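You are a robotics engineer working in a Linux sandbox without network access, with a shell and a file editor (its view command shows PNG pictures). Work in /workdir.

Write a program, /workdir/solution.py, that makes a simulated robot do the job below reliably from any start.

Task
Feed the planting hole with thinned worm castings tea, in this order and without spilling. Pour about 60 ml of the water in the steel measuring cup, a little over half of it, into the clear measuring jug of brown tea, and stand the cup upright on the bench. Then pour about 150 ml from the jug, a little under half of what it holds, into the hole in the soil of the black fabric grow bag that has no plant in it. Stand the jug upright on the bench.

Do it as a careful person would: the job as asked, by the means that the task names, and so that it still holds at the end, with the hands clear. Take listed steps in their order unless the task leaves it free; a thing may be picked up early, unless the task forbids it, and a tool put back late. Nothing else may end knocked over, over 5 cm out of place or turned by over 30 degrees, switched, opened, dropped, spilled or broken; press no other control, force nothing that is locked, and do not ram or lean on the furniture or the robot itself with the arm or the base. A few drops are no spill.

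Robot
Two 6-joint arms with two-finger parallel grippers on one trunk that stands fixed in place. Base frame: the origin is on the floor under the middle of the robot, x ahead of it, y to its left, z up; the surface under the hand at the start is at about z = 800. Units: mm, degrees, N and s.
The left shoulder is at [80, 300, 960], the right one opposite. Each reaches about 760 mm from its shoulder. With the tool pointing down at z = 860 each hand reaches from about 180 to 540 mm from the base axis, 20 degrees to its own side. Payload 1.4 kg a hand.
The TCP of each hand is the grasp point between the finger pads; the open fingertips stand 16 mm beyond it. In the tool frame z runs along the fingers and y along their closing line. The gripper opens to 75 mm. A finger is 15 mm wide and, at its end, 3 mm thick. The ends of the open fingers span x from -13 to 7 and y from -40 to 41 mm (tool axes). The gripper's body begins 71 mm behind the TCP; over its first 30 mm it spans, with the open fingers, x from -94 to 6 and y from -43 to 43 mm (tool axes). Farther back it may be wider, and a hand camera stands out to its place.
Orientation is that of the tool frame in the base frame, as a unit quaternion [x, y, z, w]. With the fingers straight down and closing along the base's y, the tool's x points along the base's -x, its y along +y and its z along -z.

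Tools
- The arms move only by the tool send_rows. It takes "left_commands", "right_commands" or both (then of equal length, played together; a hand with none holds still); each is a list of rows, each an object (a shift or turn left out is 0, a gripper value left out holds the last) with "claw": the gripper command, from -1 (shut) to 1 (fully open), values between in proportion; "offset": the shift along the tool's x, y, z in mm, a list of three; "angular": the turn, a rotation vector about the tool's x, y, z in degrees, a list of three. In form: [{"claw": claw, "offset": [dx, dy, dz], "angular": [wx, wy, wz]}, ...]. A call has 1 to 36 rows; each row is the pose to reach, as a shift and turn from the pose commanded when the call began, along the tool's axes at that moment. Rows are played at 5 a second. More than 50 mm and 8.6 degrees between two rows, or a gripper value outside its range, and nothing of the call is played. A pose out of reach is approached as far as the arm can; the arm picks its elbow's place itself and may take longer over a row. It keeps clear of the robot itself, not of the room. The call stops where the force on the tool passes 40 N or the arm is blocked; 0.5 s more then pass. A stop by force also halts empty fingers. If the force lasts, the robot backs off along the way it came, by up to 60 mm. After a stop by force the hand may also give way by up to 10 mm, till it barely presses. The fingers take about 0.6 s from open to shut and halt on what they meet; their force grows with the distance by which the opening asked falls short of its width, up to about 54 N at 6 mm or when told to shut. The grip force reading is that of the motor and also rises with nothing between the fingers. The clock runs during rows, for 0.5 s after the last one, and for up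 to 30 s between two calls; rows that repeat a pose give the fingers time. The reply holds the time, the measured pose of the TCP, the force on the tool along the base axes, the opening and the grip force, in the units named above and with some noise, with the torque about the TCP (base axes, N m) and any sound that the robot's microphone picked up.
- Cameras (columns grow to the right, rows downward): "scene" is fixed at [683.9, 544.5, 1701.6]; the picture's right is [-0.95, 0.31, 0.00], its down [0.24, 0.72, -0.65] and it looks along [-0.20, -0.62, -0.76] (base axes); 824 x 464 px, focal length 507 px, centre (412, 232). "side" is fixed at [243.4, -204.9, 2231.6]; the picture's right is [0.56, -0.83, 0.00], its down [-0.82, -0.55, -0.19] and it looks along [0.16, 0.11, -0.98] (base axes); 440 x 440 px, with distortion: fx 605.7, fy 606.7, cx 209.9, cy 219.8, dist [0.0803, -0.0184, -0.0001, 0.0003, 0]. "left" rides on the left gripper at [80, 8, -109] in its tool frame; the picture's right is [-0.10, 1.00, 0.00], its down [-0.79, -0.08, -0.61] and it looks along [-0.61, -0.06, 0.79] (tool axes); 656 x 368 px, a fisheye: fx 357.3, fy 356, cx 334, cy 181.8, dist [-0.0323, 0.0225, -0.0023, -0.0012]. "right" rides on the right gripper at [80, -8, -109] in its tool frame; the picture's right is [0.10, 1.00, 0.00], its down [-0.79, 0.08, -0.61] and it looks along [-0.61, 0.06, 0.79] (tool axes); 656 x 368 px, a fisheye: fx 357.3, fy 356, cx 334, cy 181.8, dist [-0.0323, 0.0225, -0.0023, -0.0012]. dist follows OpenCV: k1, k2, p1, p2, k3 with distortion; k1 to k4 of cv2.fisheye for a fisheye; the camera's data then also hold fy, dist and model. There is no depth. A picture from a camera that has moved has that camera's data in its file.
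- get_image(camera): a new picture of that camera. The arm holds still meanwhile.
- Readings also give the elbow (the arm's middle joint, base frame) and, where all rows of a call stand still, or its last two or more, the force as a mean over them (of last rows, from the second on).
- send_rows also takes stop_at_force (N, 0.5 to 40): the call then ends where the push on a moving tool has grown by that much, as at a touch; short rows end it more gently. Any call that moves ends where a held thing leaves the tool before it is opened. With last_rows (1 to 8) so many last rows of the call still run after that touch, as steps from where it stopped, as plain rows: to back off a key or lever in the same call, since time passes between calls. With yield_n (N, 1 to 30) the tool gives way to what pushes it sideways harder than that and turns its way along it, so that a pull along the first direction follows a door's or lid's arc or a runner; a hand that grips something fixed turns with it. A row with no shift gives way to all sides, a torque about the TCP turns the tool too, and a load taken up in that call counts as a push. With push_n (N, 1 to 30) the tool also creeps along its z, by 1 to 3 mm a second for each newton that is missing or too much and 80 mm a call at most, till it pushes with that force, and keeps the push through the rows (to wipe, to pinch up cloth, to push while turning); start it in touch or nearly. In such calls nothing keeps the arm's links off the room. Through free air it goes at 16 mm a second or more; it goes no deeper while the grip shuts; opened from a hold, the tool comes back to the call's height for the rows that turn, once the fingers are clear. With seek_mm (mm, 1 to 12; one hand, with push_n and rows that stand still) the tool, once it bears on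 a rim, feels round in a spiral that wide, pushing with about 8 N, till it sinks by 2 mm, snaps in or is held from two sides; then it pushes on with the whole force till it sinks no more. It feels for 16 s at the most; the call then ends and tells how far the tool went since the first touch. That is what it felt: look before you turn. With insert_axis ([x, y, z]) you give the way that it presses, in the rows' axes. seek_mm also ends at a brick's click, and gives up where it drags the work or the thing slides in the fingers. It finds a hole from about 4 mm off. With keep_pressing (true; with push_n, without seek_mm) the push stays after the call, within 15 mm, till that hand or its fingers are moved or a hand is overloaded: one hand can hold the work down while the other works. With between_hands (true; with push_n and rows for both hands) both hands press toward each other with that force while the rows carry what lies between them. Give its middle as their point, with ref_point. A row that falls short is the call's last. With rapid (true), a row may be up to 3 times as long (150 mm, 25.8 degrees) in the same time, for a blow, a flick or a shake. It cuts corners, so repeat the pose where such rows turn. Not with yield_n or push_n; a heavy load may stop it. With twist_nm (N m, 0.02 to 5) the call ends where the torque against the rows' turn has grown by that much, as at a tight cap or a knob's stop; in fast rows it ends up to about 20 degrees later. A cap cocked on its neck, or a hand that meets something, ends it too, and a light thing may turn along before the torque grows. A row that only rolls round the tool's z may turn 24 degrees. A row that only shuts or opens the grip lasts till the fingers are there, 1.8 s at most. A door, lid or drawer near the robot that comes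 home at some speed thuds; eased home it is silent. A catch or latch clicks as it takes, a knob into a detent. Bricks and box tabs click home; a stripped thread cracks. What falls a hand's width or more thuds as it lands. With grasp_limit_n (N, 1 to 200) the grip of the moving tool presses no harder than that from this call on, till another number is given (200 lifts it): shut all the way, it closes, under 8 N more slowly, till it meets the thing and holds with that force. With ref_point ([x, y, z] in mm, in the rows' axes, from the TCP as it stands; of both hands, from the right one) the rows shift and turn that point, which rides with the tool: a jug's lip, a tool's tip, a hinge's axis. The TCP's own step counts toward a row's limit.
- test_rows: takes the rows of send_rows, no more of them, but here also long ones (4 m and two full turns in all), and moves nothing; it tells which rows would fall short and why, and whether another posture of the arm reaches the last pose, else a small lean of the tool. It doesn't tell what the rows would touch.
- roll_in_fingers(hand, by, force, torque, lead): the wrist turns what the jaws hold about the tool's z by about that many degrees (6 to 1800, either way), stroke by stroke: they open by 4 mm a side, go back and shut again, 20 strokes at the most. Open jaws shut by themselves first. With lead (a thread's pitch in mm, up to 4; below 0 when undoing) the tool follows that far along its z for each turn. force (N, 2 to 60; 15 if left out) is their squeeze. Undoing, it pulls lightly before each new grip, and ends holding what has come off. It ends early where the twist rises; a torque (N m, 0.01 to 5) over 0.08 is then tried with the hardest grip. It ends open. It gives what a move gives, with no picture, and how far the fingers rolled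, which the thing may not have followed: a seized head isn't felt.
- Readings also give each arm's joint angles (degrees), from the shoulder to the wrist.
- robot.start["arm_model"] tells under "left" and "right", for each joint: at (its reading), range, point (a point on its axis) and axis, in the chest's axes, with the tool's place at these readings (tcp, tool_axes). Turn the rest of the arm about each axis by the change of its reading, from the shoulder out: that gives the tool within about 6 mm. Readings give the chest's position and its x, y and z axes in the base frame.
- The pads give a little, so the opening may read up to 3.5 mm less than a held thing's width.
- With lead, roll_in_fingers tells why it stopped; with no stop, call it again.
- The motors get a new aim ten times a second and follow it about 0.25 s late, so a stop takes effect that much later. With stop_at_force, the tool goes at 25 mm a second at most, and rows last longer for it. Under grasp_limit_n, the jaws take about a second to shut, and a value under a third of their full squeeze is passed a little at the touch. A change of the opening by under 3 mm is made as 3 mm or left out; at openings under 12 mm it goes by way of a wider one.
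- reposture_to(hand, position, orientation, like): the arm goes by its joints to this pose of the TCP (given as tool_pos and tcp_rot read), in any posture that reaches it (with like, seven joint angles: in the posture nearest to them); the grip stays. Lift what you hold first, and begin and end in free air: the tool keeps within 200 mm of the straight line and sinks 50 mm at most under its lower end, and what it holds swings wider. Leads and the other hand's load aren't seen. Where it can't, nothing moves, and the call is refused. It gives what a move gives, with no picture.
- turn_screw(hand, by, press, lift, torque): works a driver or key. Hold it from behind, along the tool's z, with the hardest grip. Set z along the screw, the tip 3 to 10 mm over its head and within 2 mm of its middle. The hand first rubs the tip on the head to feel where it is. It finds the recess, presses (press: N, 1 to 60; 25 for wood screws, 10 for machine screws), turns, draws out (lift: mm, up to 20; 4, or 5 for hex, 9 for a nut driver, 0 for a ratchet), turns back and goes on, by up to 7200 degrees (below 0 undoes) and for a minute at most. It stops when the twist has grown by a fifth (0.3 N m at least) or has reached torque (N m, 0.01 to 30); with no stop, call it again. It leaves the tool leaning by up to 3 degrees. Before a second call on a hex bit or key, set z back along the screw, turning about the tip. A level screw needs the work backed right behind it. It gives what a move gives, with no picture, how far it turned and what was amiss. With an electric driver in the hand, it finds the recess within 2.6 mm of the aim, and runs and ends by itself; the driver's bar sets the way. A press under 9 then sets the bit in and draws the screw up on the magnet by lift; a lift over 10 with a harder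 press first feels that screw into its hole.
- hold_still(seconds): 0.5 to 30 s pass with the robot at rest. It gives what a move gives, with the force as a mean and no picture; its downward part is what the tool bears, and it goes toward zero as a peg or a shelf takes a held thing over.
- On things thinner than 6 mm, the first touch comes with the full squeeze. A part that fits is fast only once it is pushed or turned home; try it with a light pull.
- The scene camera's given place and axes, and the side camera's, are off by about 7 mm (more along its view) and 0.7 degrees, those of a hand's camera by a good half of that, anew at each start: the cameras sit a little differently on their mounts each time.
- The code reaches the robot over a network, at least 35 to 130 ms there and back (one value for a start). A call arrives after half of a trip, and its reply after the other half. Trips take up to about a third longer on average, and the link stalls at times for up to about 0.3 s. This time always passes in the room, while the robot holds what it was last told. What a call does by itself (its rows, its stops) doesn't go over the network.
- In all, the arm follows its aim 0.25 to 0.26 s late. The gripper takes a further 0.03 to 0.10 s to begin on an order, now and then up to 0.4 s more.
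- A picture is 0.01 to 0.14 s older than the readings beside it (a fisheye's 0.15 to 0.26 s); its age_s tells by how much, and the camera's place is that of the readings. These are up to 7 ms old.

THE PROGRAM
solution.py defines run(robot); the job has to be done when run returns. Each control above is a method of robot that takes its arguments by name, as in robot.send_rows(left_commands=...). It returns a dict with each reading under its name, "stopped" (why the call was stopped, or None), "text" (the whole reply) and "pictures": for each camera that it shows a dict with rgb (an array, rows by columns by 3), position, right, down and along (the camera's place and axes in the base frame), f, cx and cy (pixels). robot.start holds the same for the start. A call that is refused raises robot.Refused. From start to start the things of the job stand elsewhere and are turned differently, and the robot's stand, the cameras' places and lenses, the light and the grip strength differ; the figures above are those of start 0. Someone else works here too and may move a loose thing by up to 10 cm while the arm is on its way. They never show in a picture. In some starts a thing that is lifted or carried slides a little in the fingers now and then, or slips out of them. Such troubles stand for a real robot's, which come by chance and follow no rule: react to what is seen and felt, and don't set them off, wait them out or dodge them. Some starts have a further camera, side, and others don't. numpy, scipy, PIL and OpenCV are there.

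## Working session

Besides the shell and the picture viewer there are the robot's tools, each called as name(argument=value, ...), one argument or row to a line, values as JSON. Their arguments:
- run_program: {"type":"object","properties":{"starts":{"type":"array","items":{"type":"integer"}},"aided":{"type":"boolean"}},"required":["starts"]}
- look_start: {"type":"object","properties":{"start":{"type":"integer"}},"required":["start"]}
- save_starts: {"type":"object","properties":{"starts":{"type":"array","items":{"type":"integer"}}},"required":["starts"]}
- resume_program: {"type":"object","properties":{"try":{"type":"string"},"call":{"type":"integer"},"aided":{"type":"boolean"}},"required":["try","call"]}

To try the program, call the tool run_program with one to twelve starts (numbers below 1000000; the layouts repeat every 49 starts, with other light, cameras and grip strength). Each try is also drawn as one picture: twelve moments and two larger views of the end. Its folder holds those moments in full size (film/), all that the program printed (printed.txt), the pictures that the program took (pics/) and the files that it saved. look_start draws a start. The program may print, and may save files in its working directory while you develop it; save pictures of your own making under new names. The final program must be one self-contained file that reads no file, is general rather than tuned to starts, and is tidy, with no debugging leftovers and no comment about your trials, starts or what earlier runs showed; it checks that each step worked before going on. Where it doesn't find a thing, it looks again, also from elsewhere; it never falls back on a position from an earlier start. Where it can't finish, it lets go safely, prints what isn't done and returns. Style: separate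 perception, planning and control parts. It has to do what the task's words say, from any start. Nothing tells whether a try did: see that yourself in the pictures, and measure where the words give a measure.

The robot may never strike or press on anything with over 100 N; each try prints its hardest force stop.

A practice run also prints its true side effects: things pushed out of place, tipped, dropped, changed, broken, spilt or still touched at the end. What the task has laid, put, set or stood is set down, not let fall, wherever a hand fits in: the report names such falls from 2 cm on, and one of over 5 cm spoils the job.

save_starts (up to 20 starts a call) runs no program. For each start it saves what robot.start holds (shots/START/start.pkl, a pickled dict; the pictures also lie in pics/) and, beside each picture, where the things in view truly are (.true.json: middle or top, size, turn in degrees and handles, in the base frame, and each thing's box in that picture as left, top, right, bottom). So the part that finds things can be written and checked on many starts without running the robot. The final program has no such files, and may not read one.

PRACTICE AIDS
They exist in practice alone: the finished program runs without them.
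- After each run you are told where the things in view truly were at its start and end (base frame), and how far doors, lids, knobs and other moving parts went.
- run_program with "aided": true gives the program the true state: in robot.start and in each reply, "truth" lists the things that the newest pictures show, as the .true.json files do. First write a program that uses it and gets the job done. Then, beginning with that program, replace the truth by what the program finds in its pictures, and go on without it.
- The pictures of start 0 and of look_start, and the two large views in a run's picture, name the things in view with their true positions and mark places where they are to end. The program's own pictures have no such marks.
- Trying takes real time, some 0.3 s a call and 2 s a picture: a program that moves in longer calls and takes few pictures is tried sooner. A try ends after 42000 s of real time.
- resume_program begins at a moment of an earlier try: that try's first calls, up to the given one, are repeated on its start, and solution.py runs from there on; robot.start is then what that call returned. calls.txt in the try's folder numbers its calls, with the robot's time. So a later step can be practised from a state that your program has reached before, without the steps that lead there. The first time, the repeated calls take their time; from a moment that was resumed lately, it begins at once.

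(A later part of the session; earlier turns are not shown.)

```bash
cd /workdir && cat src/a_geometry.py src/b_robot.py src/c_shapes.py
```

```text
"""Thin the worm castings tea with water from the cup, then feed the planting hole with it.

Parts: geometry, the robot's model, the things' shapes, perception, planning, control, the job.
Lengths are in mm, angles in degrees and volumes in ml; a pose is a 4 x 4 matrix.
"""
from copy import copy
from dataclasses import dataclass
from functools import cached_property

import cv2
import numpy as np
from scipy import ndimage
from scipy.spatial.transform import Rotation


class Trouble(Exception):
    """A step could not be done."""


# ======================================================================================
# Geometry. The functions also take stacks of angles, points and poses.
# ======================================================================================

def shift(x, y, z):
    offset = np.stack(np.broadcast_arrays(x, y, z), -1)
    pose = np.tile(np.eye(4), offset.shape[:-1] + (1, 1))
    pose[..., :3, 3] = offset
    return pose


def turn(axis, degrees):
    i, j = {"x": (1, 2), "y": (2, 0), "z": (0, 1)}[axis]
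    angle = np.radians(degrees)
    pose = np.tile(np.eye(4), np.shape(angle) + (1, 1))
    pose[..., i, i] = pose[..., j, j] = np.cos(angle)
    pose[..., j, i] = np.sin(angle)
    pose[..., i, j] = -np.sin(angle)
    return pose


def pose_of(axes, origin):
    pose = np.eye(4)
    pose[:3, :3], pose[:3, 3] = axes, origin
    return pose


def nudge(six):
    """The pose of a shift followed by a rotation vector."""
    if np.ndim(six) == 1:
        return pose_of(cv2.Rodrigues(np.radians(six[3:]))[0], six[:3])
    poses = shift(*six[:, :3].T)
    poses[:, :3, :3] = Rotation.from_rotvec(six[:, 3:], degrees=True).as_matrix()
    return poses


def inverse(pose):
    back = np.zeros_like(pose)
    back[..., :3, :3] = np.swapaxes(pose[..., :3, :3], -1, -2)
    back[..., :3, 3] = -(back[..., :3, :3] @ pose[..., :3, 3:])[..., 0]
    back[..., 3, 3] = 1
    return back


def place(pose, points):
    """Points (n x 3) of a pose's frame, in the frame that the pose is given in."""
    return np.asarray(points, float) @ np.swapaxes(pose[..., :3, :3], -1, -2) + pose[..., None, :3, 3]


def length(vectors):
    return np.linalg.norm(vectors, axis=-1)


def wrap(degrees):
    return (degrees + 180) % 360 - 180


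def bearing(vector):
    return np.degrees(np.arctan2(vector[..., 1], vector[..., 0]))


def tilt_of(pose):
    return np.degrees(np.arccos(np.clip(pose[..., 2, 2], -1, 1)))


def angle_between(a, b):
    trace = (a[..., :3, :3] * b[..., :3, :3]).sum((-1, -2))
    return np.degrees(np.arccos(np.clip((trace - 1) / 2, -1, 1)))


def apart(a, b):
    """The distance over the ground between two poses."""
    return length(a[..., :2, 3] - b[..., :2, 3])


def polar(radius, degrees, z):
    angle = np.radians(degrees)
    return np.stack(np.broadcast_arrays(radius * np.cos(angle), radius * np.sin(angle), z), -1)


def circle(radius, z, count):
    return polar(radius, np.arange(count) * 360 / count, z)


def grid(*axes):
    """Every combination of the axes' values, as one flat array per axis."""
    return [a.ravel() for a in np.meshgrid(*axes, indexing="ij")]


def blend(a, b, count=12):
    """Poses on the straight way from one pose to another."""
    spin = Rotation.from_matrix(a[:3, :3].T @ b[:3, :3]).as_rotvec()
    return np.array([pose_of(a[:3, :3] @ cv2.Rodrigues(spin * u)[0], a[:3, 3] * (1 - u) + b[:3, 3] * u)
                     for u in np.linspace(0, 1, count)])


def resample(path, known, wanted):
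    return np.stack([np.interp(wanted, known, column) for column in np.transpose(path)], -1)


# ======================================================================================
# The robot's model
# ======================================================================================

UPPER_ARM, FOREARM, ELBOW_BEND, WRIST, HAND_LENGTH, HAND_OFFSET = 264.0, 252.3, 13.75, 75.0, 165.3, 44.0
SHOULDER_OFFSET = 20.0
JOINT_LOW = np.array([-148, -88, 18, -88, -80, -118.0])
JOINT_HIGH = np.array([148, 118, 175, 88, 80, 118.0])
FULL_OPENING = 75.0

# Balls (x, y, z, radius) that cover the arm, each in its link's frame; a finger's y counts from its pad.
UPPER_ARM_BALLS = np.array([(0, 0, 120, 50), (0, 0, 190, 50), (0, 0, 264, 65.0)])
FOREARM_BALLS = np.array([(-40, 0, 50, 55), (-35, 0, 120, 48), (-18, 0, 185, 45), (0, 0, 252, 48.0)])
WRIST_BALLS = np.array([(0, 0, 40, 42), (0, 0, 75, 42), (-45, 0, 75, 38.0)])
HAND_BALLS = np.array([(-44, 0, -125, 36), (-72, 25, -86, 24), (-72, -25, -86, 24), (-15, 28, -86, 24),
                       (-15, -28, -86, 24), (-12, 0, -84, 24), (85, 0, -109, 26), (48, 0, -122, 14),
                       (14, 0, -125, 14.0)])
FINGER_BALLS = np.array([(-64, 18, -62, 26), (-18, 20, -58, 26), (-38, 12, -36, 18), (-13, 14, -32, 19),
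                         (-7, 7, -10, 13), (-2, 2, 8, 9.0)])


class Arm:
    """Kinematics and state of one arm. Joint angles are the motors'; the links stand `bias` from them."""

    def __init__(self, side):
        self.side = side
        self.sign = 1 if side == "right" else -1
        self.base = np.array([60.0, -300.0 * self.sign, 960.0])
        self.bias = np.zeros(6)
        self.q, self.opening, self.held = np.zeros(6), FULL_OPENING, None

    def frames(self, q, bias=None):
        """Frames of the upper arm, forearm, wrist, hand and tool."""
        q = np.moveaxis(q + (self.bias if bias is None else bias), -1, 0)
        upper = shift(*self.base) @ turn("z", q[0]) @ shift(SHOULDER_OFFSET, 0, 0) @ turn("y", q[1])
        fore = upper @ shift(0, 0, UPPER_ARM) @ turn("y", q[2] - ELBOW_BEND)
        wrist = fore @ shift(0, 0, FOREARM) @ turn("y", q[3] + ELBOW_BEND)
        hand = wrist @ shift(0, 0, WRIST) @ turn("x", q[4])
        return upper, fore, wrist, hand, hand @ turn("z", q[5]) @ shift(HAND_OFFSET, 0, HAND_LENGTH)

    def tool(self, q, bias=None):
        return self.frames(q, bias)[-1]

    def solve(self, tool, bias=None):
        """Joint angles for a tool pose, and how far (in degrees) they are from any limit."""
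        axes = tool[..., :3, :3]
        wrist = tool[..., :3, 3] - axes @ [HAND_OFFSET, 0, HAND_LENGTH] - self.base
        yaw = np.radians(bearing(wrist))
        out, across = polar(1, np.degrees(yaw), 0), polar(1, np.degrees(yaw) + 90, 0)
        fingers = axes[..., 2]
        swing = -np.arcsin(np.clip((fingers * across).sum(-1), -1, 1))
        pitch = np.arctan2((fingers * out).sum(-1), fingers[..., 2])
        pitch = np.where(pitch < -0.5, pitch + 2 * np.pi, pitch)
        unrolled = polar(np.cos(pitch), np.degrees(yaw), -np.sin(pitch))
        roll = np.arctan2(-(unrolled * axes[..., 1]).sum(-1), (unrolled * axes[..., 0]).sum(-1))
        far = length(wrist[..., :2]) - SHOULDER_OFFSET - WRIST * np.sin(pitch)
        high = wrist[..., 2] - WRIST * np.cos(pitch)
        span = np.hypot(far, high)
        elbow = np.arccos(np.clip((span ** 2 - UPPER_ARM ** 2 - FOREARM ** 2) / (2 * UPPER_ARM * FOREARM), -1, 1))
        shoulder = np.arctan2(far, high) - np.arctan2(FOREARM * np.sin(elbow), UPPER_ARM + FOREARM * np.cos(elbow))
        q = np.degrees(np.stack([yaw, shoulder, elbow, pitch - shoulder - elbow, swing, roll], -1))
        q = q + [0, 0, ELBOW_BEND, -ELBOW_BEND, 0, 0] - (self.bias if bias is None else bias)
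        return q, np.where(span < UPPER_ARM + FOREARM, self.leeway(q).min(-1), -90)

    @staticmethod
    def leeway(q):
        return np.minimum(q - JOINT_LOW, JOINT_HIGH - q)

    def balls(self, q, opening=None):
        """Centres and radii of the balls that cover the arm; the fingers' come last."""
        upper, fore, wrist, _, tool = self.frames(q)
        finger = FINGER_BALLS + [0, (self.opening if opening is None else opening) / 2, 0, 0]
        parts = [(upper, UPPER_ARM_BALLS), (fore, FOREARM_BALLS), (wrist, WRIST_BALLS), (tool, HAND_BALLS),
                 (tool, finger), (tool, finger * [1, -1, 1, 1])]
        return (np.concatenate([place(frame, balls[:, :3]) for frame, balls in parts], -2),
                np.concatenate([balls[:, 3] for _, balls in parts]))

    def torques(self, q, weight, point):
        """The joint torques (N m) that bear a weight (N) at a point of the tool frame."""
        upper, fore, wrist, hand, tool = self.frames(q)
        at = place(tool, [point])[..., 0, :]
        hinges = ((upper, 1), (fore, 1), (wrist, 1), (hand, 0), (hand, 2))
        levers = [np.cross(link[..., :3, axis], at - link[..., :3, 3])[..., 2] for link, axis in hinges]
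        return np.stack([0 * levers[0]] + levers, -1) * np.asarray(weight)[..., None] / 1000


# ======================================================================================
# The things' shapes. A thing's frame is at the middle of its foot, z up, x along its handle.
# ======================================================================================

BENCH = 800.0
SOLID = -1e4  # inner radius of a ring that has no hole


@dataclass(frozen=True)
class Cone:
    """The part of a thing that shows dark against the bench; its radius at height z is radius + flare * z."""
    radius: float
    flare: float
    floor: float
    top: float
    top_spread: float
    roughness: float  # how far it is from that shape, as a share of its size
    shine: float = 0.0  # how much an edge counts that is brighter inside


@dataclass(frozen=True, eq=False)
class Shape:
    name: str
    height: float
    rim: float  # radius
    cone: Cone
    rings: tuple  # upright rings (x, inner radius, outer radius, top) that cover it


@dataclass(frozen=True, eq=False)
class Vessel(Shape):
    taper: float  # how far the wall leans out
    pinch_depth: float  # how far under the rim it is held
    skin: np.ndarray  # points on its outside
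    weight: float  # N, when empty
    carry_tilt: float  # it can lean this far without losing a drop
    strokes: list  # straight edges of its handle and spout
    faintness: float  # how faint those may be in a picture
    bowl: tuple  # its inside: radius at height 0, flare, floor, and the lip's distance from the axis
    tilts: tuple  # that a pour may go through
    lag: float  # how much farther than that shape suggests it commonly has to be tipped
    waver: float  # a shift or turn in the fingers has to be greater than this to be told from a picture


CUP = Vessel("cup", 52.0, 39.0, Cone(39, 0, 52, 52, 0.1, 0.002, shine=0.8),
             ((0, SOLID, 40, 52), (56, SOLID, 16, 52), (84, SOLID, 16, 52), (110, SOLID, 16, 52)),
             taper=2.0, pinch_depth=16.0, weight=0.7, carry_tilt=12.0, faintness=0.02, bowl=(36, 0.04, 2, 38),
             tilts=(12, 30, 50, 72), lag=2.0, waver=4.0,
             strokes=[[(46, 8.5 * side, 51), (115, 11 * side, 51)] for side in (-1, 1)],
             skin=np.vstack([circle(37, 0, 10), circle(39, 52, 10), [(65, 0, 50), (95, 0, 50), (123, 0, 50)]]))
JUG = Vessel("jug", 144.5, 59.5, Cone(46.46, 0.08, 5.2, 46, 8, 0),
             ((0, 56, 61, 145), (0, SOLID, 58, 100), (-58, SOLID, 15, 145), (82, SOLID, 20, 142)),
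             taper=4.5, pinch_depth=26.0, weight=1.5, carry_tilt=42.0, faintness=0.008, bowl=(46.46, 0.08, 5.2, 72),
             tilts=(40, 55, 66, 76), lag=3.5, waver=0.0,
             strokes=[[(x0, y0 * side, z0), (x1, y1 * side, z1)] for side in (-1, 1) for x0, y0, z0, x1, y1, z1 in (
                 (101, 11, 122, 100, 11, 75), (100, 11, 75, 98, 11, 30), (89, 11, 118, 88, 11, 30),
                 (60, 11, 141, 90, 11, 139), (-58, 16, 144, -71, 3, 144))],
             skin=np.vstack([circle(48, 0, 12), circle(54, 72, 12), circle(60, 145, 12),
                             [(-72, 0, 144), (98, 0, 28), (100, 0, 80), (101, 0, 135)]]))
BAG = Shape("bag", 236.0, 157.0, Cone(153, 0.03, 10, 230, 4, 0.03),
            ((0, 137, 177, 246), (0, 100, 170, 155), (0, SOLID, 170, 50)))

SPOUT = np.array([-72.0, 0.0, 144.0])
WATER_WEIGHT = 0.00981  # N per ml


def tea_radius(z):
    return JUG.cone.radius + JUG.cone.flare * z


def tea_volume(level):
    return np.pi * (tea_radius(level) ** 3 - tea_radius(JUG.cone.floor) ** 3) / (3 * JUG.cone.flare) / 1000


def tea_level(volume):
    levels = np.arange(JUG.height)
    return float(np.interp(volume, tea_volume(levels), levels))


def printed_scale():
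    """Points of the red lines and figures on the jug's wall."""
    heights = (37.2, 52.4, 67.3, 81.5, 95.5, 108.8, 122.0)
    points = [(azimuth, z) for k, z in enumerate(heights)
              for azimuth in np.arange(-112, -101.5 if k % 2 else -93.8, 0.5)]
    for z, figure in zip(heights[::2], ("250", "500", "750", "1000")):
        page = cv2.putText(np.zeros((20, 50), np.uint8), figure, (2, 15), cv2.FONT_HERSHEY_SIMPLEX, 0.4, 1)
        down, along = ((pixels - pixels.min()) / np.ptp(pixels) for pixels in np.nonzero(page))
        width, height = (13.2, 5.4) if len(figure) == 3 else (14.2, 4.4)
        points += zip(-90.7 + width * along, z + height * (0.5 - down))
    azimuth, z = np.transpose(points)
    return polar(tea_radius(z) + 2, azimuth, z)


SCALE = printed_scale()


def pouring_tilt(shape, volume):
    """The tilt at which a vessel has room for just so much behind its lip."""
    radius, flare, floor, lip = shape.bowl
    tilts = np.arange(89.0, 10.0, -0.5)
    z = np.arange(floor + 0.25, shape.height, 0.5)
    shore = lip - (shape.height - z) / np.tan(np.radians(tilts))[:, None]
    half_arc = np.arccos(np.clip(shore / (radius + flare * z), -1, 1))
    kept = ((radius + flare * z) ** 2 * (half_arc - np.sin(2 * half_arc) / 2)).sum(1) * 0.5 / 1000
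    return float(np.interp(volume, kept, tilts))
```

```bash
cd /workdir && cat src/d_perception.py | head -300
```

```text
# ======================================================================================
# Perception. Outlines of the things are fitted to edges in the pictures. All the sightings
# together tell where the things are and how the arms' joints and the cameras are off.
# ======================================================================================

class Unknown:
    """Some numbers to be estimated, with a first guess and its spread."""

    def __init__(self, guess, spread):
        self.guess = np.array(guess, float)
        self.spread = np.broadcast_to(np.array(spread, float), self.guess.shape)
        self.value = self.guess.copy()


def adjust(sightings, unknowns, rounds=3):
    """Fit the unknowns to the sightings by robust least squares."""
    unknowns = list(dict.fromkeys(unknowns))
    ends = np.cumsum([len(u.value) for u in unknowns])
    columns = {u: np.arange(end - len(u.value), end) for u, end in zip(unknowns, ends)}
    blocks = []
    for sighting in sightings:
        mine = [u for u in sighting.unknowns() if u in columns]
        misfit, slopes = sighting.misfit(), []
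        for unknown in mine:
            for k in range(len(unknown.value)):
                unknown.value[k] += 0.01
                slopes.append((sighting.misfit() - misfit) / 0.01)
                unknown.value[k] -= 0.01
        if mine:
            blocks.append((sighting, np.concatenate([columns[u] for u in mine]), np.array(slopes)))
    firmness = np.concatenate([u.spread for u in unknowns]) ** -2.0
    for done in range(rounds):
        normal = np.diag(firmness)
        pull = firmness * np.concatenate([u.value - u.guess for u in unknowns])
        for sighting, index, slopes in blocks:
            misfit = sighting.misfit()
            scale = max(sighting.noise, 1.5 * np.median(np.abs(misfit)))
            weighted = slopes / (1 + (misfit / scale) ** 2) / sighting.noise ** 2 / EDGES_PER_CLUE
            normal[np.ix_(index, index)] += weighted @ slopes.T
            pull[index] += weighted @ misfit
        step = np.linalg.solve(normal, pull)
        for unknown in unknowns:
            unknown.value -= step[columns[unknown]]


EDGES_PER_CLUE = 6  # neighbouring edge points err alike, so this many count as one


def sample(image, pixels):
    return ndimage.map_coordinates(image, [pixels[..., 1], pixels[..., 0]], order=1, mode="nearest")


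class Camera:
    """A camera's lens and its seat, in the room or on an arm's tool."""

    def __init__(self, name, data, arm=None):
        self.name, self.arm = name, arm
        self.size = np.array(data["rgb"].shape[1::-1])
        self.focal = np.array([data["f"], data.get("fy", data["f"])])
        self.centre = np.array([data["cx"], data["cy"]])
        self.dist = np.array(data.get("dist", np.zeros(5)), float)
        self.fisheye = data.get("model") == "fisheye"
        u, _, v = np.linalg.svd(np.stack([data["right"], data["down"], data["along"]], 1))
        self.given = pose_of(u @ v, data["position"])
        self.error = Unknown(np.zeros(6), (2.5, 2.5, 4, 0.3, 0.3, 0.3) if arm else (5, 5, 9, 0.5, 0.5, 0.5))
        self.bias = None
        self.open_view = np.ones(self.size[::-1], np.uint8)
        if arm:
            self.given = inverse(arm.tool(arm.q, bias=0)) @ self.given
            self.bias = Unknown(np.zeros(6), (1.3, 1.8, 1.8, 2.8, 1.8, 1.8))
            arm.bias = self.bias.value
            centres, radii = arm.balls(np.zeros(6), FULL_OPENING)
            self.open_view = self.unhidden(place(inverse(arm.tool(np.zeros(6)) @ self.given), centres), radii)

    def seat(self):
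        return self.given @ nudge(self.error.value)

    def project(self, points):
        """Pixels of points in the camera's frame; those far out of view land outside the picture."""
        k, off_axis = self.dist, length(points[..., :2]) + 1e-9
        angle = np.arctan2(off_axis, points[..., 2])
        if self.fisheye:
            t = np.minimum(angle, 1.3) ** 2
            radius = angle * (1 + t * (k[0] + t * (k[1] + t * (k[2] + t * k[3]))))
        else:
            t = np.tan(np.minimum(angle, 0.8)) ** 2
            radius = np.tan(np.minimum(angle, 1.4)) * (1 + t * (k[0] + t * (k[1] + t * k[4])))
        return points[..., :2] * (radius / off_axis)[..., None] * self.focal + self.centre

    def unhidden(self, centres, radii):
        """Mask of the pixels that balls in the camera's frame leave free."""
        mask = np.ones(self.size[::-1], np.uint8)
        for centre, radius in zip(centres, radii + 2):
            if length(centre) > 1.2 * radius and centre[2] > radius:
                facing = turn("z", bearing(centre)) @ turn("y", np.degrees(np.arccos(centre[2] / length(centre))))
                rim = place(facing, circle(radius, np.sqrt(centre @ centre - radius ** 2), 16))
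                cv2.fillConvexPoly(mask, cv2.convexHull(self.project(rim).astype(np.int32)), 0)
        return mask

    def covers(self, pixels, mask=None, border=4):
        inside = ((pixels > border) & (pixels < self.size - 1 - border)).all(-1)
        if mask is None:
            return inside
        at = np.clip(pixels.round().astype(int), 0, self.size - 1)
        return inside & (mask[at[..., 1], at[..., 0]] > 0)

    def shows(self, points):
        return self.covers(self.project(points), self.open_view, border=20)


class Picture:
    """A picture, the joint angles that it was taken at, and the parts of it that the arms leave free."""

    def __init__(self, camera, rgb, centres, radii):
        self.camera, self.q = camera, camera.arm and camera.arm.q
        self.wobble = Unknown(np.zeros(6), (0.15, 0.15, 0.15, 0.3, 0.4, 0.9)) if camera.arm else None  # backlash
        self.free = camera.unhidden(place(inverse(self.pose()), centres), radii)
        rgb = cv2.GaussianBlur(rgb.astype(np.float32), (0, 0), 0.7)
        bright = rgb[..., 1] >= np.percentile(rgb[..., 1], 90)
        self.rgb = rgb / np.median(rgb[bright], 0)  # the bench comes out about white
        self.shade = self.rgb[..., 1].copy()

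    def pose(self):
        camera = self.camera
        if camera.arm is None:
            return camera.seat()
        return camera.arm.tool(self.q + self.wobble.value) @ camera.seat()

    def project(self, points):
        return self.camera.project(place(inverse(self.pose()), points))

    def covers(self, pixels):
        return self.camera.covers(pixels, self.free)

    def unknowns(self):
        return [u for u in (self.camera.error, self.camera.bias, self.wobble) if u is not None]

    def slopes(self, blur, faint):
        """The brightness gradient, scaled to length one at edges that are well over `faint`."""
        down, right = np.gradient(np.log(cv2.GaussianBlur(self.shade, (0, 0), blur) + 0.15))
        norm = np.sqrt(down ** 2 + right ** 2 + faint ** 2)
        return right / norm, down / norm

    @cached_property
    def red_strokes(self):
        red, green, blue = np.moveaxis(np.log(self.rgb + 0.1), -1, 0)
        return cv2.morphologyEx(red - 1.5 * green + 0.5 * blue, cv2.MORPH_TOPHAT, np.ones((9, 9)))

    def ink(self, blur, faint):
        """How much more red print there is at each pixel than around it."""
        ink = self.red_strokes ** 2 / (self.red_strokes ** 2 + faint ** 2)
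        return cv2.GaussianBlur(ink, (0, 0), blur) - cv2.GaussianBlur(ink, (0, 0), 3 * blur + 3)

    def print_at(self, points, faint):
        """How clearly (about 0 to 2) red print stands out at points, and which of them show."""
        ink, pixels = self.ink(1, faint), self.project(points)
        visible = self.camera.covers(pixels)
        return sample(ink / np.sqrt(cv2.GaussianBlur(ink ** 2, (0, 0), 6) + 0.02 ** 2), pixels) * visible, visible

    def across(self, points, ahead):
        """Pixels of points on curves, and the unit normals to the right of the way towards `ahead`."""
        pixels, onward = self.project(points), self.project(ahead)
        along = onward - pixels
        return pixels, along[..., ::-1] * [-1, 1] / (length(along)[..., None] + 1e-9)

    def alignment(self, points, ahead, blur, faint):
        """How well (up to 1) lines in the picture run through points towards `ahead`, and which points show."""
        pixels, normals = self.across(points, ahead)
        right, down = self.slopes(0.6, faint)
        cos2, sin2 = (sample(cv2.GaussianBlur(part, (0, 0), blur), pixels)
                      for part in (right ** 2 - down ** 2, 2 * right * down))
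        visible = self.covers(pixels)
        x, y = np.moveaxis(normals, -1, 0)
        return (cos2 * (x ** 2 - y ** 2) + sin2 * 2 * x * y) * visible, visible


YAWS = np.arange(-180, 180, 2.0)
# How free a thing's x, y, z and its two leans are in a fit.
STANDING, LIFTED = (300, 300, 0.3, 0.05, 0.05), (30, 30, 30, 0.3, 0.3)
PUT, UNMOVED = (6, 6, 0.3, 0.05, 0.05), (0.02, 0.02, 0.02, 0.01, 0.01)
ROUGHLY_SEEN, WELL_SEEN = (60, 60, 30, 3, 3), (30, 30, 4, 0.7, 0.7)


class Thing:
    """Where a thing is believed to be: its foot's position and its lean, the top of its cone, and its yaw."""

    def __init__(self, shape, position, freedom=STANDING, top=None):
        self.shape = shape
        self.stand = Unknown([*position, 0, 0][:5], freedom)
        self.top = top or Unknown([shape.cone.top], shape.cone.top_spread)
        self.yaw, self.yaw_hint = 0.0, np.zeros(len(YAWS))

    @property
    def position(self):
        return self.stand.value[:3].copy()

    def pose(self):
        return shift(*self.position) @ turn("z", self.yaw)

    def surface(self, azimuth, fraction):
        cone = self.shape.cone
        pose, top = nudge(np.r_[self.stand.value, 0]), self.top.value[0]
        if self.shape is JUG:  # the tea stays level
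            top = top - polar(tea_radius(top), azimuth, 0) @ pose[2, :3]
        z = cone.floor + fraction * (top - cone.floor)
        return place(pose, polar(cone.radius + cone.flare * z, azimuth, z))

    def outline(self, picture, count, offset=np.zeros(3)):
        """Points of the cone's outline: azimuths, fractions of the height, pixels, outward normals, visibility."""
        cone = self.shape.cone
        eye = picture.pose()[:3, 3] - self.position - offset
        reach = (cone.radius + cone.flare * eye[..., 2:]) / length(eye[..., :2])[..., None]
        near = np.degrees(np.arccos(np.clip(reach, -1, 1)))  # half the arc of the foot that shows
        around = np.linspace(-180, 180, count, endpoint=False) + 0 * near
        rungs = np.linspace(0.2, 0.8, count // 12 if cone.top > cone.floor else 0)
        sides = np.repeat([-1, 1], len(rungs)) * near
        azimuth = bearing(eye)[..., None] + np.concatenate([around, sides], -1)
        fraction = np.concatenate([np.abs(around) >= near, np.tile(rungs, 2) + 0 * near], -1)
        real = np.concatenate([np.isfinite(around), np.abs(sides) > 20], -1)
        pixels, normals = picture.across(self.surface(azimuth, fraction) + offset[..., None, :],
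                                         self.surface(azimuth + 0.5, fraction) + offset[..., None, :])
        return azimuth, fraction, pixels, normals, real & picture.covers(pixels)


class Sighting:
    """The edges found along a thing's outline in a picture, within `reach` pixels of where it should be."""

    def __init__(self, picture, thing, reach):
        self.picture, self.thing = picture, thing
        azimuth, fraction, pixels, normals, visible = thing.outline(picture, 72)
        steps = np.arange(-reach - 1, reach + 1.01, 0.5)
        rise = np.gradient(sample(picture.shade, pixels[:, None] + steps[:, None] * normals[:, None]), 0.5, axis=1)
        rise = np.maximum(rise, -thing.shape.cone.shine ** 3 * rise)
        before, here, after = rise[:, :-2], rise[:, 1:-1], rise[:, 2:]
        peaks = np.where((here >= before) & (here > after), here * np.exp(-0.5 * (steps[1:-1] / reach) ** 2), 0)
        pick = np.arange(len(pixels)), peaks.argmax(1)
        before, here, after = before[pick], here[pick], after[pick]
        offset = steps[1:-1][pick[1]] + 0.25 * np.clip((before - after) / (before - 2 * here + after - 1e-9), -2, 2)
        found = visible & (peaks[pick] > 0.012)
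        self.azimuth, self.fraction, self.normals = azimuth[found], fraction[found], normals[found]
        self.edges = (pixels + offset[:, None] * normals)[found]
        self.visible = visible.mean()
        self.size = np.sqrt(cv2.contourArea(cv2.convexHull(pixels.astype(np.float32))) / np.pi)  # radius in pixels
        self.noise = 0.3 + thing.shape.cone.roughness * self.size
        self.count = max(visible.sum(), 1)

    def unknowns(self):
        return self.picture.unknowns() + [self.thing.stand, self.thing.top]

    def misfit(self):
        pixels = self.picture.project(self.thing.surface(self.azimuth, self.fraction))
        return ((pixels - self.edges) * self.normals).sum(-1)

    @cached_property
    def yaw_votes(self):
        return yaw_match(self.picture, self.thing)

    def agreement(self):
        """The share of the visible outline that lies on an edge."""
        return (np.abs(self.misfit()) < 2.5 * self.noise).sum() / self.count


def likeness(picture, shape, pixels):
    """How well (0 to 1) the colours inside outlines suit a thing: dark bag, red-brown tea, shiny grey cup."""
    middle = pixels.mean(-2, keepdims=True)
    inside = np.concatenate([middle + part * (pixels[..., k::3, :] - middle)
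                             for k, part in enumerate((0.3, 0.6, 0.85))], -2)
    red, green, blue = (sample(picture.rgb[..., k], inside) for k in range(3))
    redness, yellowness = (red - green) / (red + green + 0.1), (green - blue) / (green + blue + 0.15)
    if shape is BAG:
        return np.interp(np.percentile(red, 80, axis=-1), (0.35, 0.55), (1, 0))
    if shape is JUG:
        return (np.interp(redness.mean(-1), (0.02, 0.06), (0, 1)) * np.interp(yellowness.mean(-1), (0.05, 0.12), (1, 0))
                * np.interp(np.percentile(green, 85, axis=-1), (0.55, 0.8), (1, 0)))
    return (np.interp(np.abs(redness).mean(-1), (0.04, 0.07), (1, 0))
            * np.interp(np.abs(yellowness).mean(-1), (0.05, 0.09), (1, 0))
            * np.interp(green.std(-1), (0.04, 0.1), (0, 1)) * np.interp(green.mean(-1), (0.2, 0.3), (0, 1)))


def edge_match(picture, shape, pixels, normals, visible, blur):
    """How well (0 to 1) outlines run along edges that are darker inside."""
    right, down = picture.slopes(blur, 0.015)
    rising = (sample(right, pixels) * normals[..., 0] + sample(down, pixels) * normals[..., 1]) * visible
    return (np.maximum(rising, -shape.cone.shine * rising) ** 3).sum(-1) / np.maximum(visible.sum(-1), 0.7 * visible.shape[-1])


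def stroke_points(shape):
    """Points along the edges of a vessel's handle and spout, and points just ahead of them."""
    strokes = np.array(shape.strokes, float)
    part = np.linspace(0.05, 0.95, 8)[:, None, None]
    return [(strokes[:, 0] + (part + step) * (strokes[:, 1] - strokes[:, 0])).reshape(-1, 3) for step in (0, 0.02)]


def yaw_match(picture, thing):
    """For each of YAWS, how well a vessel's handle, and the jug's spout and scale, show where they would be."""
    poses = nudge(np.r_[thing.stand.value, 0]) @ turn("z", YAWS)
    points, ahead = stroke_points(thing.shape)
    match = picture.alignment(place(poses, points), place(poses, ahead), 1.0, thing.shape.faintness)[0].mean(-1)
    if thing.shape is CUP:
        return match
```

```bash
cd /workdir && cat src/d_perception.py | tail -n +301
```

```text
    marks = place(poses, SCALE[::2])
    rays, normals = picture.pose()[:3, 3] - marks, (marks - thing.position) * [1, 1, 0]
    facing = np.abs((rays * normals).sum(-1)) / length(rays) / length(normals)
    return np.maximum(match + (picture.print_at(marks, 0.03)[0] * np.sqrt(facing)).mean(-1), 0) ** 2


def refine(match, pose, pivot, spread):
    """The pose near this one that matches best, by ever narrower random trials on an ever sharper picture.
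    It shifts and turns in the frame `pivot`, and spins about its own axis, by about `spread`."""
    rng, best, scatter = np.random.default_rng(0), np.zeros((1, 7)), np.eye(7)
    for count, blur in zip((6000, 3000, 2000, 1000, 1000, 600, 600, 400, 400, 400), (6, 5, 4, 3, 3, 2, 2, 1, 1, 1)):
        trials = best[rng.integers(len(best), size=count)] + rng.multivariate_normal(np.zeros(7), scatter, count)
        moves = trials * spread
        poses = pivot @ nudge(moves[:, :6]) @ inverse(pivot) @ pose @ turn("z", moves[:, 6])
        score = match(poses, blur)
        order = np.argsort(0.0015 * blur * (trials ** 2).sum(-1) - score / max(score.max(), 1e-6))[:30]
        best, scatter = trials[order], 0.4 * np.cov(trials[order].T)
    return poses[order[0]]


def fit_cup(picture, pose, pivot, spread):
    """Fit the cup, near a camera, by its rim, foot, sides and handle. Gives how well they show, and the pose."""
    eye = place(inverse(pose), picture.pose()[None, :3, 3])[0]
    near = np.degrees(np.arccos(min(CUP.rim / length(eye[:2]), 1)))
    around, front = np.arange(0, 360, 10), bearing(eye) + np.linspace(-near, near, 16)
    sides, z = grid(bearing(eye) + np.array([-near, near]), np.linspace(0.15, 0.8, 10) * CUP.height)
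    foot, flare = CUP.bowl[:2]
    points, ahead = (np.vstack([polar(CUP.rim, around + step, CUP.height - 1), polar(foot, front + step, 0),
                                polar(foot + flare * (z + step), sides, z + step), handle])
                     for step, handle in enumerate(stroke_points(CUP)))

    def match(poses, blur):
        aligned, visible = picture.alignment(place(poses, points), place(poses, ahead), blur, CUP.faintness)
        return aligned.sum(-1) / np.maximum(visible.sum(-1), np.median(visible.sum(-1)).clip(20))

    pose = refine(match, pose, pivot, spread)
    return match(pose, 1), pose


def fit_jug(picture, pose, pivot, spread):
    """Fit the jug, near a camera, by its printed scale. Gives how well that shows, and the pose."""
    def match(poses, blur):
        pixels = picture.project(place(poses, SCALE[::blur]))
        visible = picture.camera.covers(pixels, border=0)
        return (sample(picture.ink(blur, 0.12), pixels) * visible).sum(-1) / np.sqrt(visible.sum(-1) + 1)

    pose = refine(match, pose, pivot, spread)
    clarity, visible = picture.print_at(place(pose, SCALE), 0.12)
    return clarity.sum() / max(visible.sum(), len(SCALE) / 4), pose


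def seen_grip(picture, shape, tool, grip):
    """The tool's pose in a held vessel's frame, as the hand's own picture shows it; None if it does not."""
    fit, least = (fit_cup, 0.55) if shape is CUP else (fit_jug, 1.0)
    if shape is JUG and abs(bearing(grip[:3, 3])) > 60:  # the scale is edge on, or under a finger
        return None
    clarity, pose = fit(picture, tool @ inverse(grip), tool, (8, 3, 8, 3, 6, 3, 7))
    return inverse(pose) @ tool if clarity > least else None


def scan(picture, shape, low, high, top=None):
    """The likeliest positions of a thing in a box of space."""
    step = shape.cone.radius / 8
    spots = np.stack(grid(*(np.arange(a, b + 1, size) for a, b, size in zip(low, high, (step, step, 30)))), -1)
    spots = spots[picture.camera.covers(picture.project(spots + [0, 0, shape.cone.top / 2]))]
    if not len(spots):
        return []
    scale = picture.camera.focal[0] / np.median(length(spots - picture.pose()[:3, 3]))
    _, _, pixels, normals, visible = Thing(shape, np.zeros(3), top=top).outline(picture, 24, spots)
    score = edge_match(picture, shape, pixels, normals, visible, np.clip(0.4 * step * scale, 1, 4))
    hopeful = np.argsort(-score)[:2500]
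    score, pixels, spots = score[hopeful] * likeness(picture, shape, pixels[hopeful]), pixels[hopeful], spots[hopeful]
    found = []
    while len(found) < 5 and score.max() > 0.3:
        best = score.argmax()
        found.append(spots[best])
        score[length(pixels.mean(-2) - pixels[best].mean(-2)) < 0.2 * shape.cone.radius * scale] = 0
    return found


def trace(picture, shape, position, freedom, top=None):
    """Fit a thing's outline, from about `position`, to this picture alone. Gives its merit and the sighting."""
    probe = Thing(shape, position, freedom, None if top is None else Unknown(top.value, shape.cone.top_spread))
    size = Sighting(picture, probe, 2).size
    for part in (0.1, 0.06, 0.04, 0.03):
        sighting = Sighting(picture, probe, max(part * size, 1.5) + size * shape.cone.roughness)
        if len(sighting.edges) < 30:
            return 0.0, sighting
        adjust([sighting], [probe.stand, probe.top], 4)
    _, _, pixels, normals, visible = probe.outline(picture, 72)
    merit = (edge_match(picture, shape, pixels, normals, visible, 0.6 + size * shape.cone.roughness) * sighting.agreement()
             * likeness(picture, shape, pixels))
    if shape is CUP:
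        merit *= np.interp(yaw_match(picture, probe).max(), (0.1, 0.5), (0.6, 1))
    return merit, sighting


WORK_LOW, WORK_HIGH = np.array([200, -600, BENCH]), np.array([800, 500, BENCH])
GOOD_MERIT, SURE_YAW = 0.42, 0.6
MOVED = 12.0  # a thing that shows farther than this from where it was has been moved


class Scene:
    """What is known of the things, and all the sightings that it rests on."""

    def __init__(self):
        self.things = {}
        self.sightings = []
        self.pictures = []

    def sightings_of(self, shape):
        return [s for s in self.sightings if s.thing.stand is self.things[shape].stand]

    def search(self, picture, shape, near=None, within=130, freedom=None):
        """The best sighting of a thing in a picture, anywhere on the bench or near a position; or None."""
        camera = picture.camera
        rough = camera.arm is not None and len({s.picture for s in self.sightings if s.picture.camera is camera}) < 2
        low, high = (WORK_LOW, WORK_HIGH) if near is None else (near - [within, within, 0], near + [within, within, 0])
        depth = np.array([0, 0, 30 if rough else 0])
        top = self.things[shape].top if shape in self.things else None
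        starts = scan(picture, shape, low - 3 * depth[::-1] - depth, high + 3 * depth[::-1] + depth, top)
        starts += [] if near is None else [near]
        traced = [trace(picture, shape, start, freedom or (ROUGHLY_SEEN if rough else WELL_SEEN), top) for start in starts]
        merit, sighting = max(traced, key=lambda pair: pair[0], default=(0, None))
        return sighting if merit > GOOD_MERIT else None

    def _unknowns(self):
        return list(dict.fromkeys(u for s in self.sightings for u in s.unknowns()))

    def _strain(self):
        return sum((((u.value - u.guess) / u.spread) ** 2).sum() for u in self._unknowns())

    def _admit(self, sighting, thing):
        """Add a sighting of a thing, unless it contradicts the others."""
        before = self._strain()
        sighting.thing = thing
        self.sightings.append(sighting)
        saved = [(u, u.value.copy()) for u in self._unknowns()]
        for _ in range(2):
            adjust(self.sightings, self._unknowns())
        if self._strain() < before + 50 and sighting.agreement() > 0.5:
            return True
        self.sightings.pop()
        for unknown, value in saved:
            unknown.value[:] = value
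        return False

    def look_for(self, picture, shape):
        """Update a thing from a picture; tells whether it showed. One that has moved starts a new record."""
        known = self.things.get(shape)
        sighting = known and self.search(picture, shape, known.position) or self.search(picture, shape)
        if sighting is None:
            return False
        x, y, _ = sighting.thing.position
        if known and self._admit(sighting, known):
            return True
        thing = Thing(shape, (x, y, BENCH), top=known and known.top)
        if not self._admit(sighting, thing):
            return False
        thing.yaw = known.yaw if known else 0.0
        self.things[shape] = thing
        return True

    def orient(self, shape):
        """Find a vessel's yaw from its sightings; tells by how much it beats any other."""
        thing = self.things[shape]
        votes = sum((s.yaw_votes for s in self.sightings_of(shape)), thing.yaw_hint)
        votes = ndimage.gaussian_filter1d(votes, 1.0, mode="wrap")
        thing.yaw = YAWS[votes.argmax()]
        return votes.max() - votes[np.abs(wrap(YAWS - thing.yaw)) > 24].max()

    def put(self, shape, pose, gently):
        """Note that a vessel has left a hand at this pose."""
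        thing = Thing(shape, (*pose[:2, 3], BENCH), PUT if gently else STANDING, self.things[shape].top)
        thing.yaw = bearing(pose[:3, 0])
        thing.yaw_hint = gently * 0.4 * np.exp(-0.5 * (wrap(YAWS - thing.yaw) / 12) ** 2)
        self.things[shape] = thing

    @property
    def tea(self):
        return tea_volume(self.things[JUG].top.value[0])

    def refill(self, volume, spread=1):
        """Note that the jug now holds this much, with this doubt (mm) about its level."""
        self.things[JUG] = copy(self.things[JUG])
        self.things[JUG].top = Unknown([tea_level(volume)], spread)

    def bare(self, points):
        """Which points at the bench's height have shown as bare bench, or have had a vessel on them."""
        points = points * [1, 1, 0] + [0, 0, BENCH]
        bare = np.zeros(points.shape[:-1], bool)
        for picture in self.pictures:
            pixels = picture.project(points)
            colour = np.stack([sample(picture.rgb[..., k], pixels) for k in range(3)], -1)
            bare |= picture.covers(pixels) & (colour.min(-1) > 0.6) & (np.ptp(colour, axis=-1) < 0.15)
        for thing in {s.thing for s in self.sightings if s.thing.shape is not BAG}:
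            bare |= length(points - thing.position) < thing.shape.rim + 15
        return bare

    def gauge(self, picture, stand, least, most, freedom):
        """The jug's tea, fitted from about this stand and between these volumes; None unless it shows well."""
        traced = []
        for level in np.arange(tea_level(least), tea_level(most) + 4, 4):
            top = Unknown([level], JUG.cone.top_spread)
            starts = [stand] + ([] if freedom is UNMOVED else scan(picture, JUG, stand - [40, 40, 0], stand + [40, 40, 0], top)[:1])
            traced += [trace(picture, JUG, start, freedom, top) for start in starts]
        merit, sighting = max(traced, key=lambda pair: pair[0])
        return sighting.thing if merit > 0.55 and sighting.visible > 0.88 else None
```

```bash
cd /workdir && cat src/e_planning.py | head -260
```

```text
# ======================================================================================
# Planning
# ======================================================================================

WANTED_GAP, LEAST_GAP = 50.0, 22.0
GRIP_OPENING = 42.0
HOVER = 60.0  # how far over its place a pinch or a set-down begins
LIFT = shift(0, 0, HOVER)
FURNITURE = np.array([(0, 0, SOLID, 1e5, BENCH),  # the bench, the beam under the arms, the pole on it
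                      (-9850, 0, SOLID, 10000, 848), (-60, 0, SOLID, 40, 3000)])


@dataclass
class Held:
    """A vessel in a hand."""
    shape: Vessel
    grip: np.ndarray  # the tool's pose in the vessel's frame
    origin: np.ndarray  # the pose that it was taken from

    def pose(self, tool):
        return tool @ inverse(self.grip)


class Room:
    """What an arm must keep clear of: upright rings (x, y, inner, outer, top) and balls."""

    def __init__(self, rings=FURNITURE, centres=np.zeros((0, 3)), radii=np.zeros(0)):
        self.rings, self.centres, self.radii = rings, centres, radii

    def with_rings(self, rings):
        return Room(np.vstack([self.rings, rings]), self.centres, self.radii)

    def with_thing(self, shape, pose):
        return self.with_rings([(*place(pose, [(x, 0, 0)])[0, :2], inner, outer, BENCH + top)
                                for x, inner, outer, top in shape.rings])

    def with_balls(self, centres, radii):
        radii = np.broadcast_to(radii, centres.shape[:-1]).ravel()
        return Room(self.rings, np.vstack([self.centres, centres.reshape(-1, 3)]), np.r_[self.radii, radii])

    def gaps(self, centres, radii=0.0):
        """Each ball's distance from the nearest obstacle, below zero inside one."""
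        x, y, inner, outer, top = self.rings.T
        out = np.hypot(centres[..., :1] - x, centres[..., 1:2] - y)
        aside, above = np.maximum(inner - out, out - outer), centres[..., 2:] - top
        inside = np.minimum(np.maximum(aside, above), 0)
        gaps = (np.hypot(np.maximum(aside, 0), np.maximum(above, 0)) + inside).min(-1)
        if len(self.radii):
            squares = (centres ** 2).sum(-1)[..., None] + (self.centres ** 2).sum(-1) - 2 * centres @ self.centres.T
            gaps = np.minimum(gaps, (np.sqrt(np.abs(squares)) - self.radii).min(-1))
        return gaps - radii

    def sight(self, eyes, targets):
        """For each eye, the share of the targets that no obstacle hides."""
        parts = np.linspace(0.1, 0.85, 12)[:, None, None]
        lines = eyes[:, None, None] + parts * (targets - eyes[:, None, None])
        return np.clip(self.gaps(lines).min(1) / 12, 0, 1).mean(-1)


def body(arm, q, held=None, opening=None):
    """The balls that cover an arm and what it holds."""
    if held is None:
        return arm.balls(q, opening)
    centres, radii = arm.balls(q, 0.0)
    skin = place(held.pose(arm.tool(q)), held.shape.skin)
    return np.concatenate([centres, skin], -2), np.r_[radii, np.zeros(len(held.shape.skin))]


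def ease(arm, tools, room, opening=None):
    """How much room (mm) the arm has at these tool poses, from obstacles, joint limits and full stretch."""
    q, leeway = arm.solve(tools)
    reach = (UPPER_ARM + FOREARM) * (1 - np.cos(np.radians(q[..., 2] + arm.bias[2] - ELBOW_BEND) / 2))
    score = np.minimum(2.5 * leeway, 1.5 * reach)
    reached = score > 0
    for part in np.array_split(np.flatnonzero(reached), 1 + reached.sum() // 1000):
        gaps = room.gaps(*arm.balls(q.reshape(-1, 6)[part], opening)).min(-1)
        score.flat[part] = np.minimum(score.flat[part], gaps)
    return score


def relax(arm, path, room, held, tilt_limit):
    """Push a path away from obstacles and limits while keeping it short; its ends stay."""
    def strain(q):
        parts = [np.maximum(WANTED_GAP - room.gaps(*body(arm, q, held)), 0), 8 * np.maximum(8 - arm.leeway(q), 0)]
        if held is not None:
            upright = held.pose(arm.tool(q))
            parts += [40 * upright[..., :2, 2], 15 * np.maximum(tilt_of(upright) - tilt_limit, 0)[..., None]]
        return np.concatenate(parts, -1)

    count = len(path)
    first, second = np.diff(np.eye(count), axis=0), np.diff(np.eye(count), 2, axis=0)
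    tension = np.kron(8 * first.T @ first + 20 * second.T @ second, np.diag([1, 1, 1, 0.4, 0.4, 0.2]))
    probes = np.vstack([np.zeros(6), 0.05 * np.eye(6)])[:, None]

    def cost(way):
        return (strain(way[1:-1]) ** 2).sum() + way.ravel() @ tension @ way.ravel()

    damping, present = 3.0, cost(path)
    for _ in range(40):
        strains = strain(path[1:-1] + probes)
        slopes = (strains[1:] - strains[0]) / 0.05
        stiffness = tension[6:-6, 6:-6] + damping * np.eye(6 * count - 12)
        for k, block in enumerate(np.einsum("ikr,jkr->kij", slopes, slopes)):
            stiffness[6 * k:6 * k + 6, 6 * k:6 * k + 6] += block
        pull = (tension @ path.ravel())[6:-6] + np.einsum("ikr,kr->ki", slopes, strains[0]).ravel()
        trial = path.copy()
        trial[1:-1] -= np.linalg.solve(stiffness, pull).reshape(-1, 6)
        gain = present - cost(trial)
        if gain > 0:
            path, present, damping = trial, present - gain, damping / 2
            if gain < 0.003 * present:
                break
        else:
            damping = 6 * damping + 1
    return path


def plan_path(arm, start, goal, room, held=None):
    """Joint angles on a free way from start to goal, or None."""
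    ends = np.array([start, goal])
    least = np.minimum(LEAST_GAP, room.gaps(*body(arm, ends, held)).min(0) - 4)
    tilt_limit = 180 if held is None else max(tilt_of(held.pose(arm.tool(ends))).max(), held.shape.carry_tilt - 4)
    middle = ends.mean(0)
    detours = [middle, middle + [0, -20, -10, 10, 0, 0], np.r_[middle[0], -15, 65, 60, 0, middle[5]],
               middle + [25, -15, 0, 0, 0, 0], middle + [-25, -15, 0, 0, 0, 0], np.r_[middle[0], -45, 110, 60, 0, 0]]
    for via in detours:
        path = relax(arm, resample([start, via, goal], [0, 0.5, 1], np.linspace(0, 1, 24)), room, held, tilt_limit)
        fine = resample(path, np.arange(24), np.linspace(0, 23, 139))
        clear = (room.gaps(*body(arm, fine, held)) >= least).all()
        level = held is None or tilt_of(held.pose(arm.tool(fine))).max() < tilt_limit + 4
        if clear and level and arm.leeway(fine).min() > min(2, arm.leeway(ends).min() - 1):
            return path
    return None


def straight_path(arm, tools):
    q, leeway = arm.solve(np.array(tools))
    if leeway.min() < -1:
        raise Trouble(f"the {arm.side} arm cannot reach along a straight move")
    return q


def rim_pinches(shape, azimuths):
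    """Grips with one finger inside the wall and one outside, the hand leaning along the rim."""
    azimuth, flip, lean = grid(np.outer((-1, 1), azimuths).ravel(), (0, 180), (15, 25, 35, 45, 55))
    radius = shape.rim - 2 - shape.pinch_depth * np.tan(np.radians(shape.taper))
    middle = (shape.pinch_depth * np.tan(np.radians(lean)) - 16 * np.sin(np.radians(lean))) / 2  # of the pinched wall
    grips = (turn("z", azimuth) @ shift(radius, 0, shape.height - shape.pinch_depth) @ turn("y", shape.taper)
             @ turn("z", 90 + flip) @ turn("x", 180) @ shift(-middle, 0, 0) @ turn("y", -lean))
    vessel = Room(FURNITURE[:1]).with_thing(shape, shift(0, 0, BENCH))
    return grips[vessel.gaps(place(shift(0, 0, BENCH) @ grips, HAND_BALLS[:, :3]), HAND_BALLS[:, 3]).min(-1) > 10]


CUP_GRIPS = rim_pinches(CUP, (50, 70, 90, 110, 130, 150, 170))
JUG_GRIPS = rim_pinches(JUG, (45, 60, 75, 90, 110, 130))  # clear of the handle and the spout
AMPLE = 50.0  # more ease than this gains nothing


def awkwardness(grips):
    """What is taken off the ease of grips that lean far, as they hold less firmly."""
    return 1.5 * np.maximum(135 - tilt_of(grips), 0)


def pinch_ease(arm, tools, room):
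    """Ease of coming down to these tool poses; the fingers may come nearer to the bench than to other things."""
    room = Room(room.rings - np.outer(room.rings[:, 4] == BENCH, (0, 0, 0, 0, 25)), room.centres, room.radii)
    return np.minimum(ease(arm, tools, room, GRIP_OPENING), ease(arm, LIFT @ tools, room, GRIP_OPENING)).clip(max=AMPLE)


@dataclass
class Pour:
    """A way of tipping a vessel about a point of its lip, which stays over a spot; or a stack of such ways."""
    lip: np.ndarray  # in the vessel's frame
    spot: np.ndarray  # x, y and the height that the vessel stays above
    heading: np.ndarray  # the way that the liquid runs
    dip: float = 0.0  # it begins this much higher, and comes down as it tips

    def pose(self, tilt):
        depth = self.lip[..., 2] * np.cos(np.radians(tilt)) + np.interp(tilt, (12, 32), (self.dip, 0))
        return (shift(self.spot[..., 0], self.spot[..., 1], self.spot[..., 2] + depth) @ turn("z", self.heading)
                @ turn("y", tilt) @ turn("z", -bearing(self.lip)) @ shift(*np.moveaxis(-self.lip, -1, 0)))

    def __getitem__(self, k):
        return Pour(self.lip[k], self.spot[k], self.heading[k], self.dip)


def pour_ease(arm, pours, grips, shape, room):
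    """Ease of each pour with its grip, at the worst of its tilts."""
    poses = np.array([pours.pose(tilt) for tilt in shape.tilts])
    score = np.minimum(2.5 * arm.solve(poses @ grips)[1].min(0), AMPLE)
    for pose in poses:
        live = score > 0
        score[live] = np.minimum.reduce([score[live], ease(arm, pose[live] @ grips[live], room, 0.0),
                                         room.gaps(place(pose[live], shape.skin)).min(-1) + 25])
    return score


def cup_pours(arm, grips, jug, room):
    """Ways of pouring from the cup into the jug: each one's grip (by number), the pours and their worth."""
    number, aside, heading = grid(np.arange(len(grips)), np.linspace(90, 270, 9), np.arange(0, 360, 20))
    azimuth = bearing(grips[number, :3, 3]) + aside
    keep = np.abs(wrap(azimuth)) >= 85  # the handle stays up
    number, azimuth, heading = number[keep], azimuth[keep], heading[keep]
    pours = Pour(polar(CUP.rim, azimuth, CUP.height), jug[:3, 3] + polar(22, heading, JUG.height - 4), heading, 32.0)
    return number, pours, pour_ease(arm, pours, grips[number], CUP, room)


def jug_pours(arm, grips, bag, room):
    """Ways of pouring from the jug into the hole, as for the cup. Low, central and with little twist is best."""
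    number, heading, nearer, height = grid(np.arange(len(grips)), np.arange(0, 360, 15), (0, 30), (205, 235, 265))
    spot = bag[:3, 3] + polar(nearer, bearing(arm.base - bag[:3, 3]), height) - polar(15, heading, 0)
    pours = Pour(np.tile(SPOUT, (len(number), 1)), spot, heading)
    azimuth = bearing(grips[number, :3, 3])
    worth = pour_ease(arm, pours, grips[number], JUG, room) - nearer / 5 - (height - 205) / 12
    return number, pours, worth - (np.abs(azimuth) - 45) / 4 - awkwardness(grips[number])


def best_per_grip(number, worth, count):
    best = np.full(count, -np.inf)
    np.maximum.at(best, number, worth)
    return best


def stands(shape, room, bare, front):
    """Poses in which a vessel can stand: on bare bench, no nearer than `front`, and clear of all else."""
    x, y, yaw = grid(np.arange(front, 650, 30), np.arange(-480, 120, 30), np.arange(0, 360, 20))
    poses = shift(x, y, BENCH) @ turn("z", yaw)
    poses = poses[bare(place(poses[::18], np.vstack([circle(r, 0, 10) for r in (20, 45, shape.rim + 25)]))).mean(-1)
                  .repeat(18) > 0.95]
    upper = Room(room.rings[1:], room.centres, room.radii)
    clear = np.concatenate([upper.gaps(place(part, shape.skin)).min(-1) for part in np.array_split(poses, 8)])
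    return poses[clear > 40]


def bring(arm, jug, spots, merit, room):
    """The best of the spots, given their merits, for an arm to bring the jug to: score, pose and grip."""
    burden = apart(spots, jug) / 40 + angle_between(spots, jug) / 20
    hopeful = np.argsort(burden - merit)[:400]
    lifting = pinch_ease(arm, jug @ JUG_GRIPS, room)
    grips, lifting = JUG_GRIPS[lifting > 0], lifting[lifting > 0]
    if not len(grips) or not len(spots):
        return -np.inf, None, None
    giving = np.minimum(pinch_ease(arm, spots[hopeful, None] @ grips, room), lifting)
    score = np.minimum(giving, merit[hopeful, None]) - burden[hopeful, None] + giving / 10 - awkwardness(grips)
    spot, grip = np.unravel_index(score.argmax(), score.shape)
    return score.max(), spots[hopeful[spot]], grips[grip]


@dataclass
class Views:
    """Postures of an arm, and the poses of its hand's camera in them."""
    camera: Camera
    q: np.ndarray
    poses: np.ndarray

    @classmethod
    def sample(cls, camera, count=200000):
        low, high = np.array([-85, -60, 25, -60, -60, -105]), np.array([85, 70, 155, 80, 60, 105])
        q = np.random.default_rng(0).uniform(low, high, (count, 6))
        poses = camera.arm.tool(q) @ camera.seat()
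```

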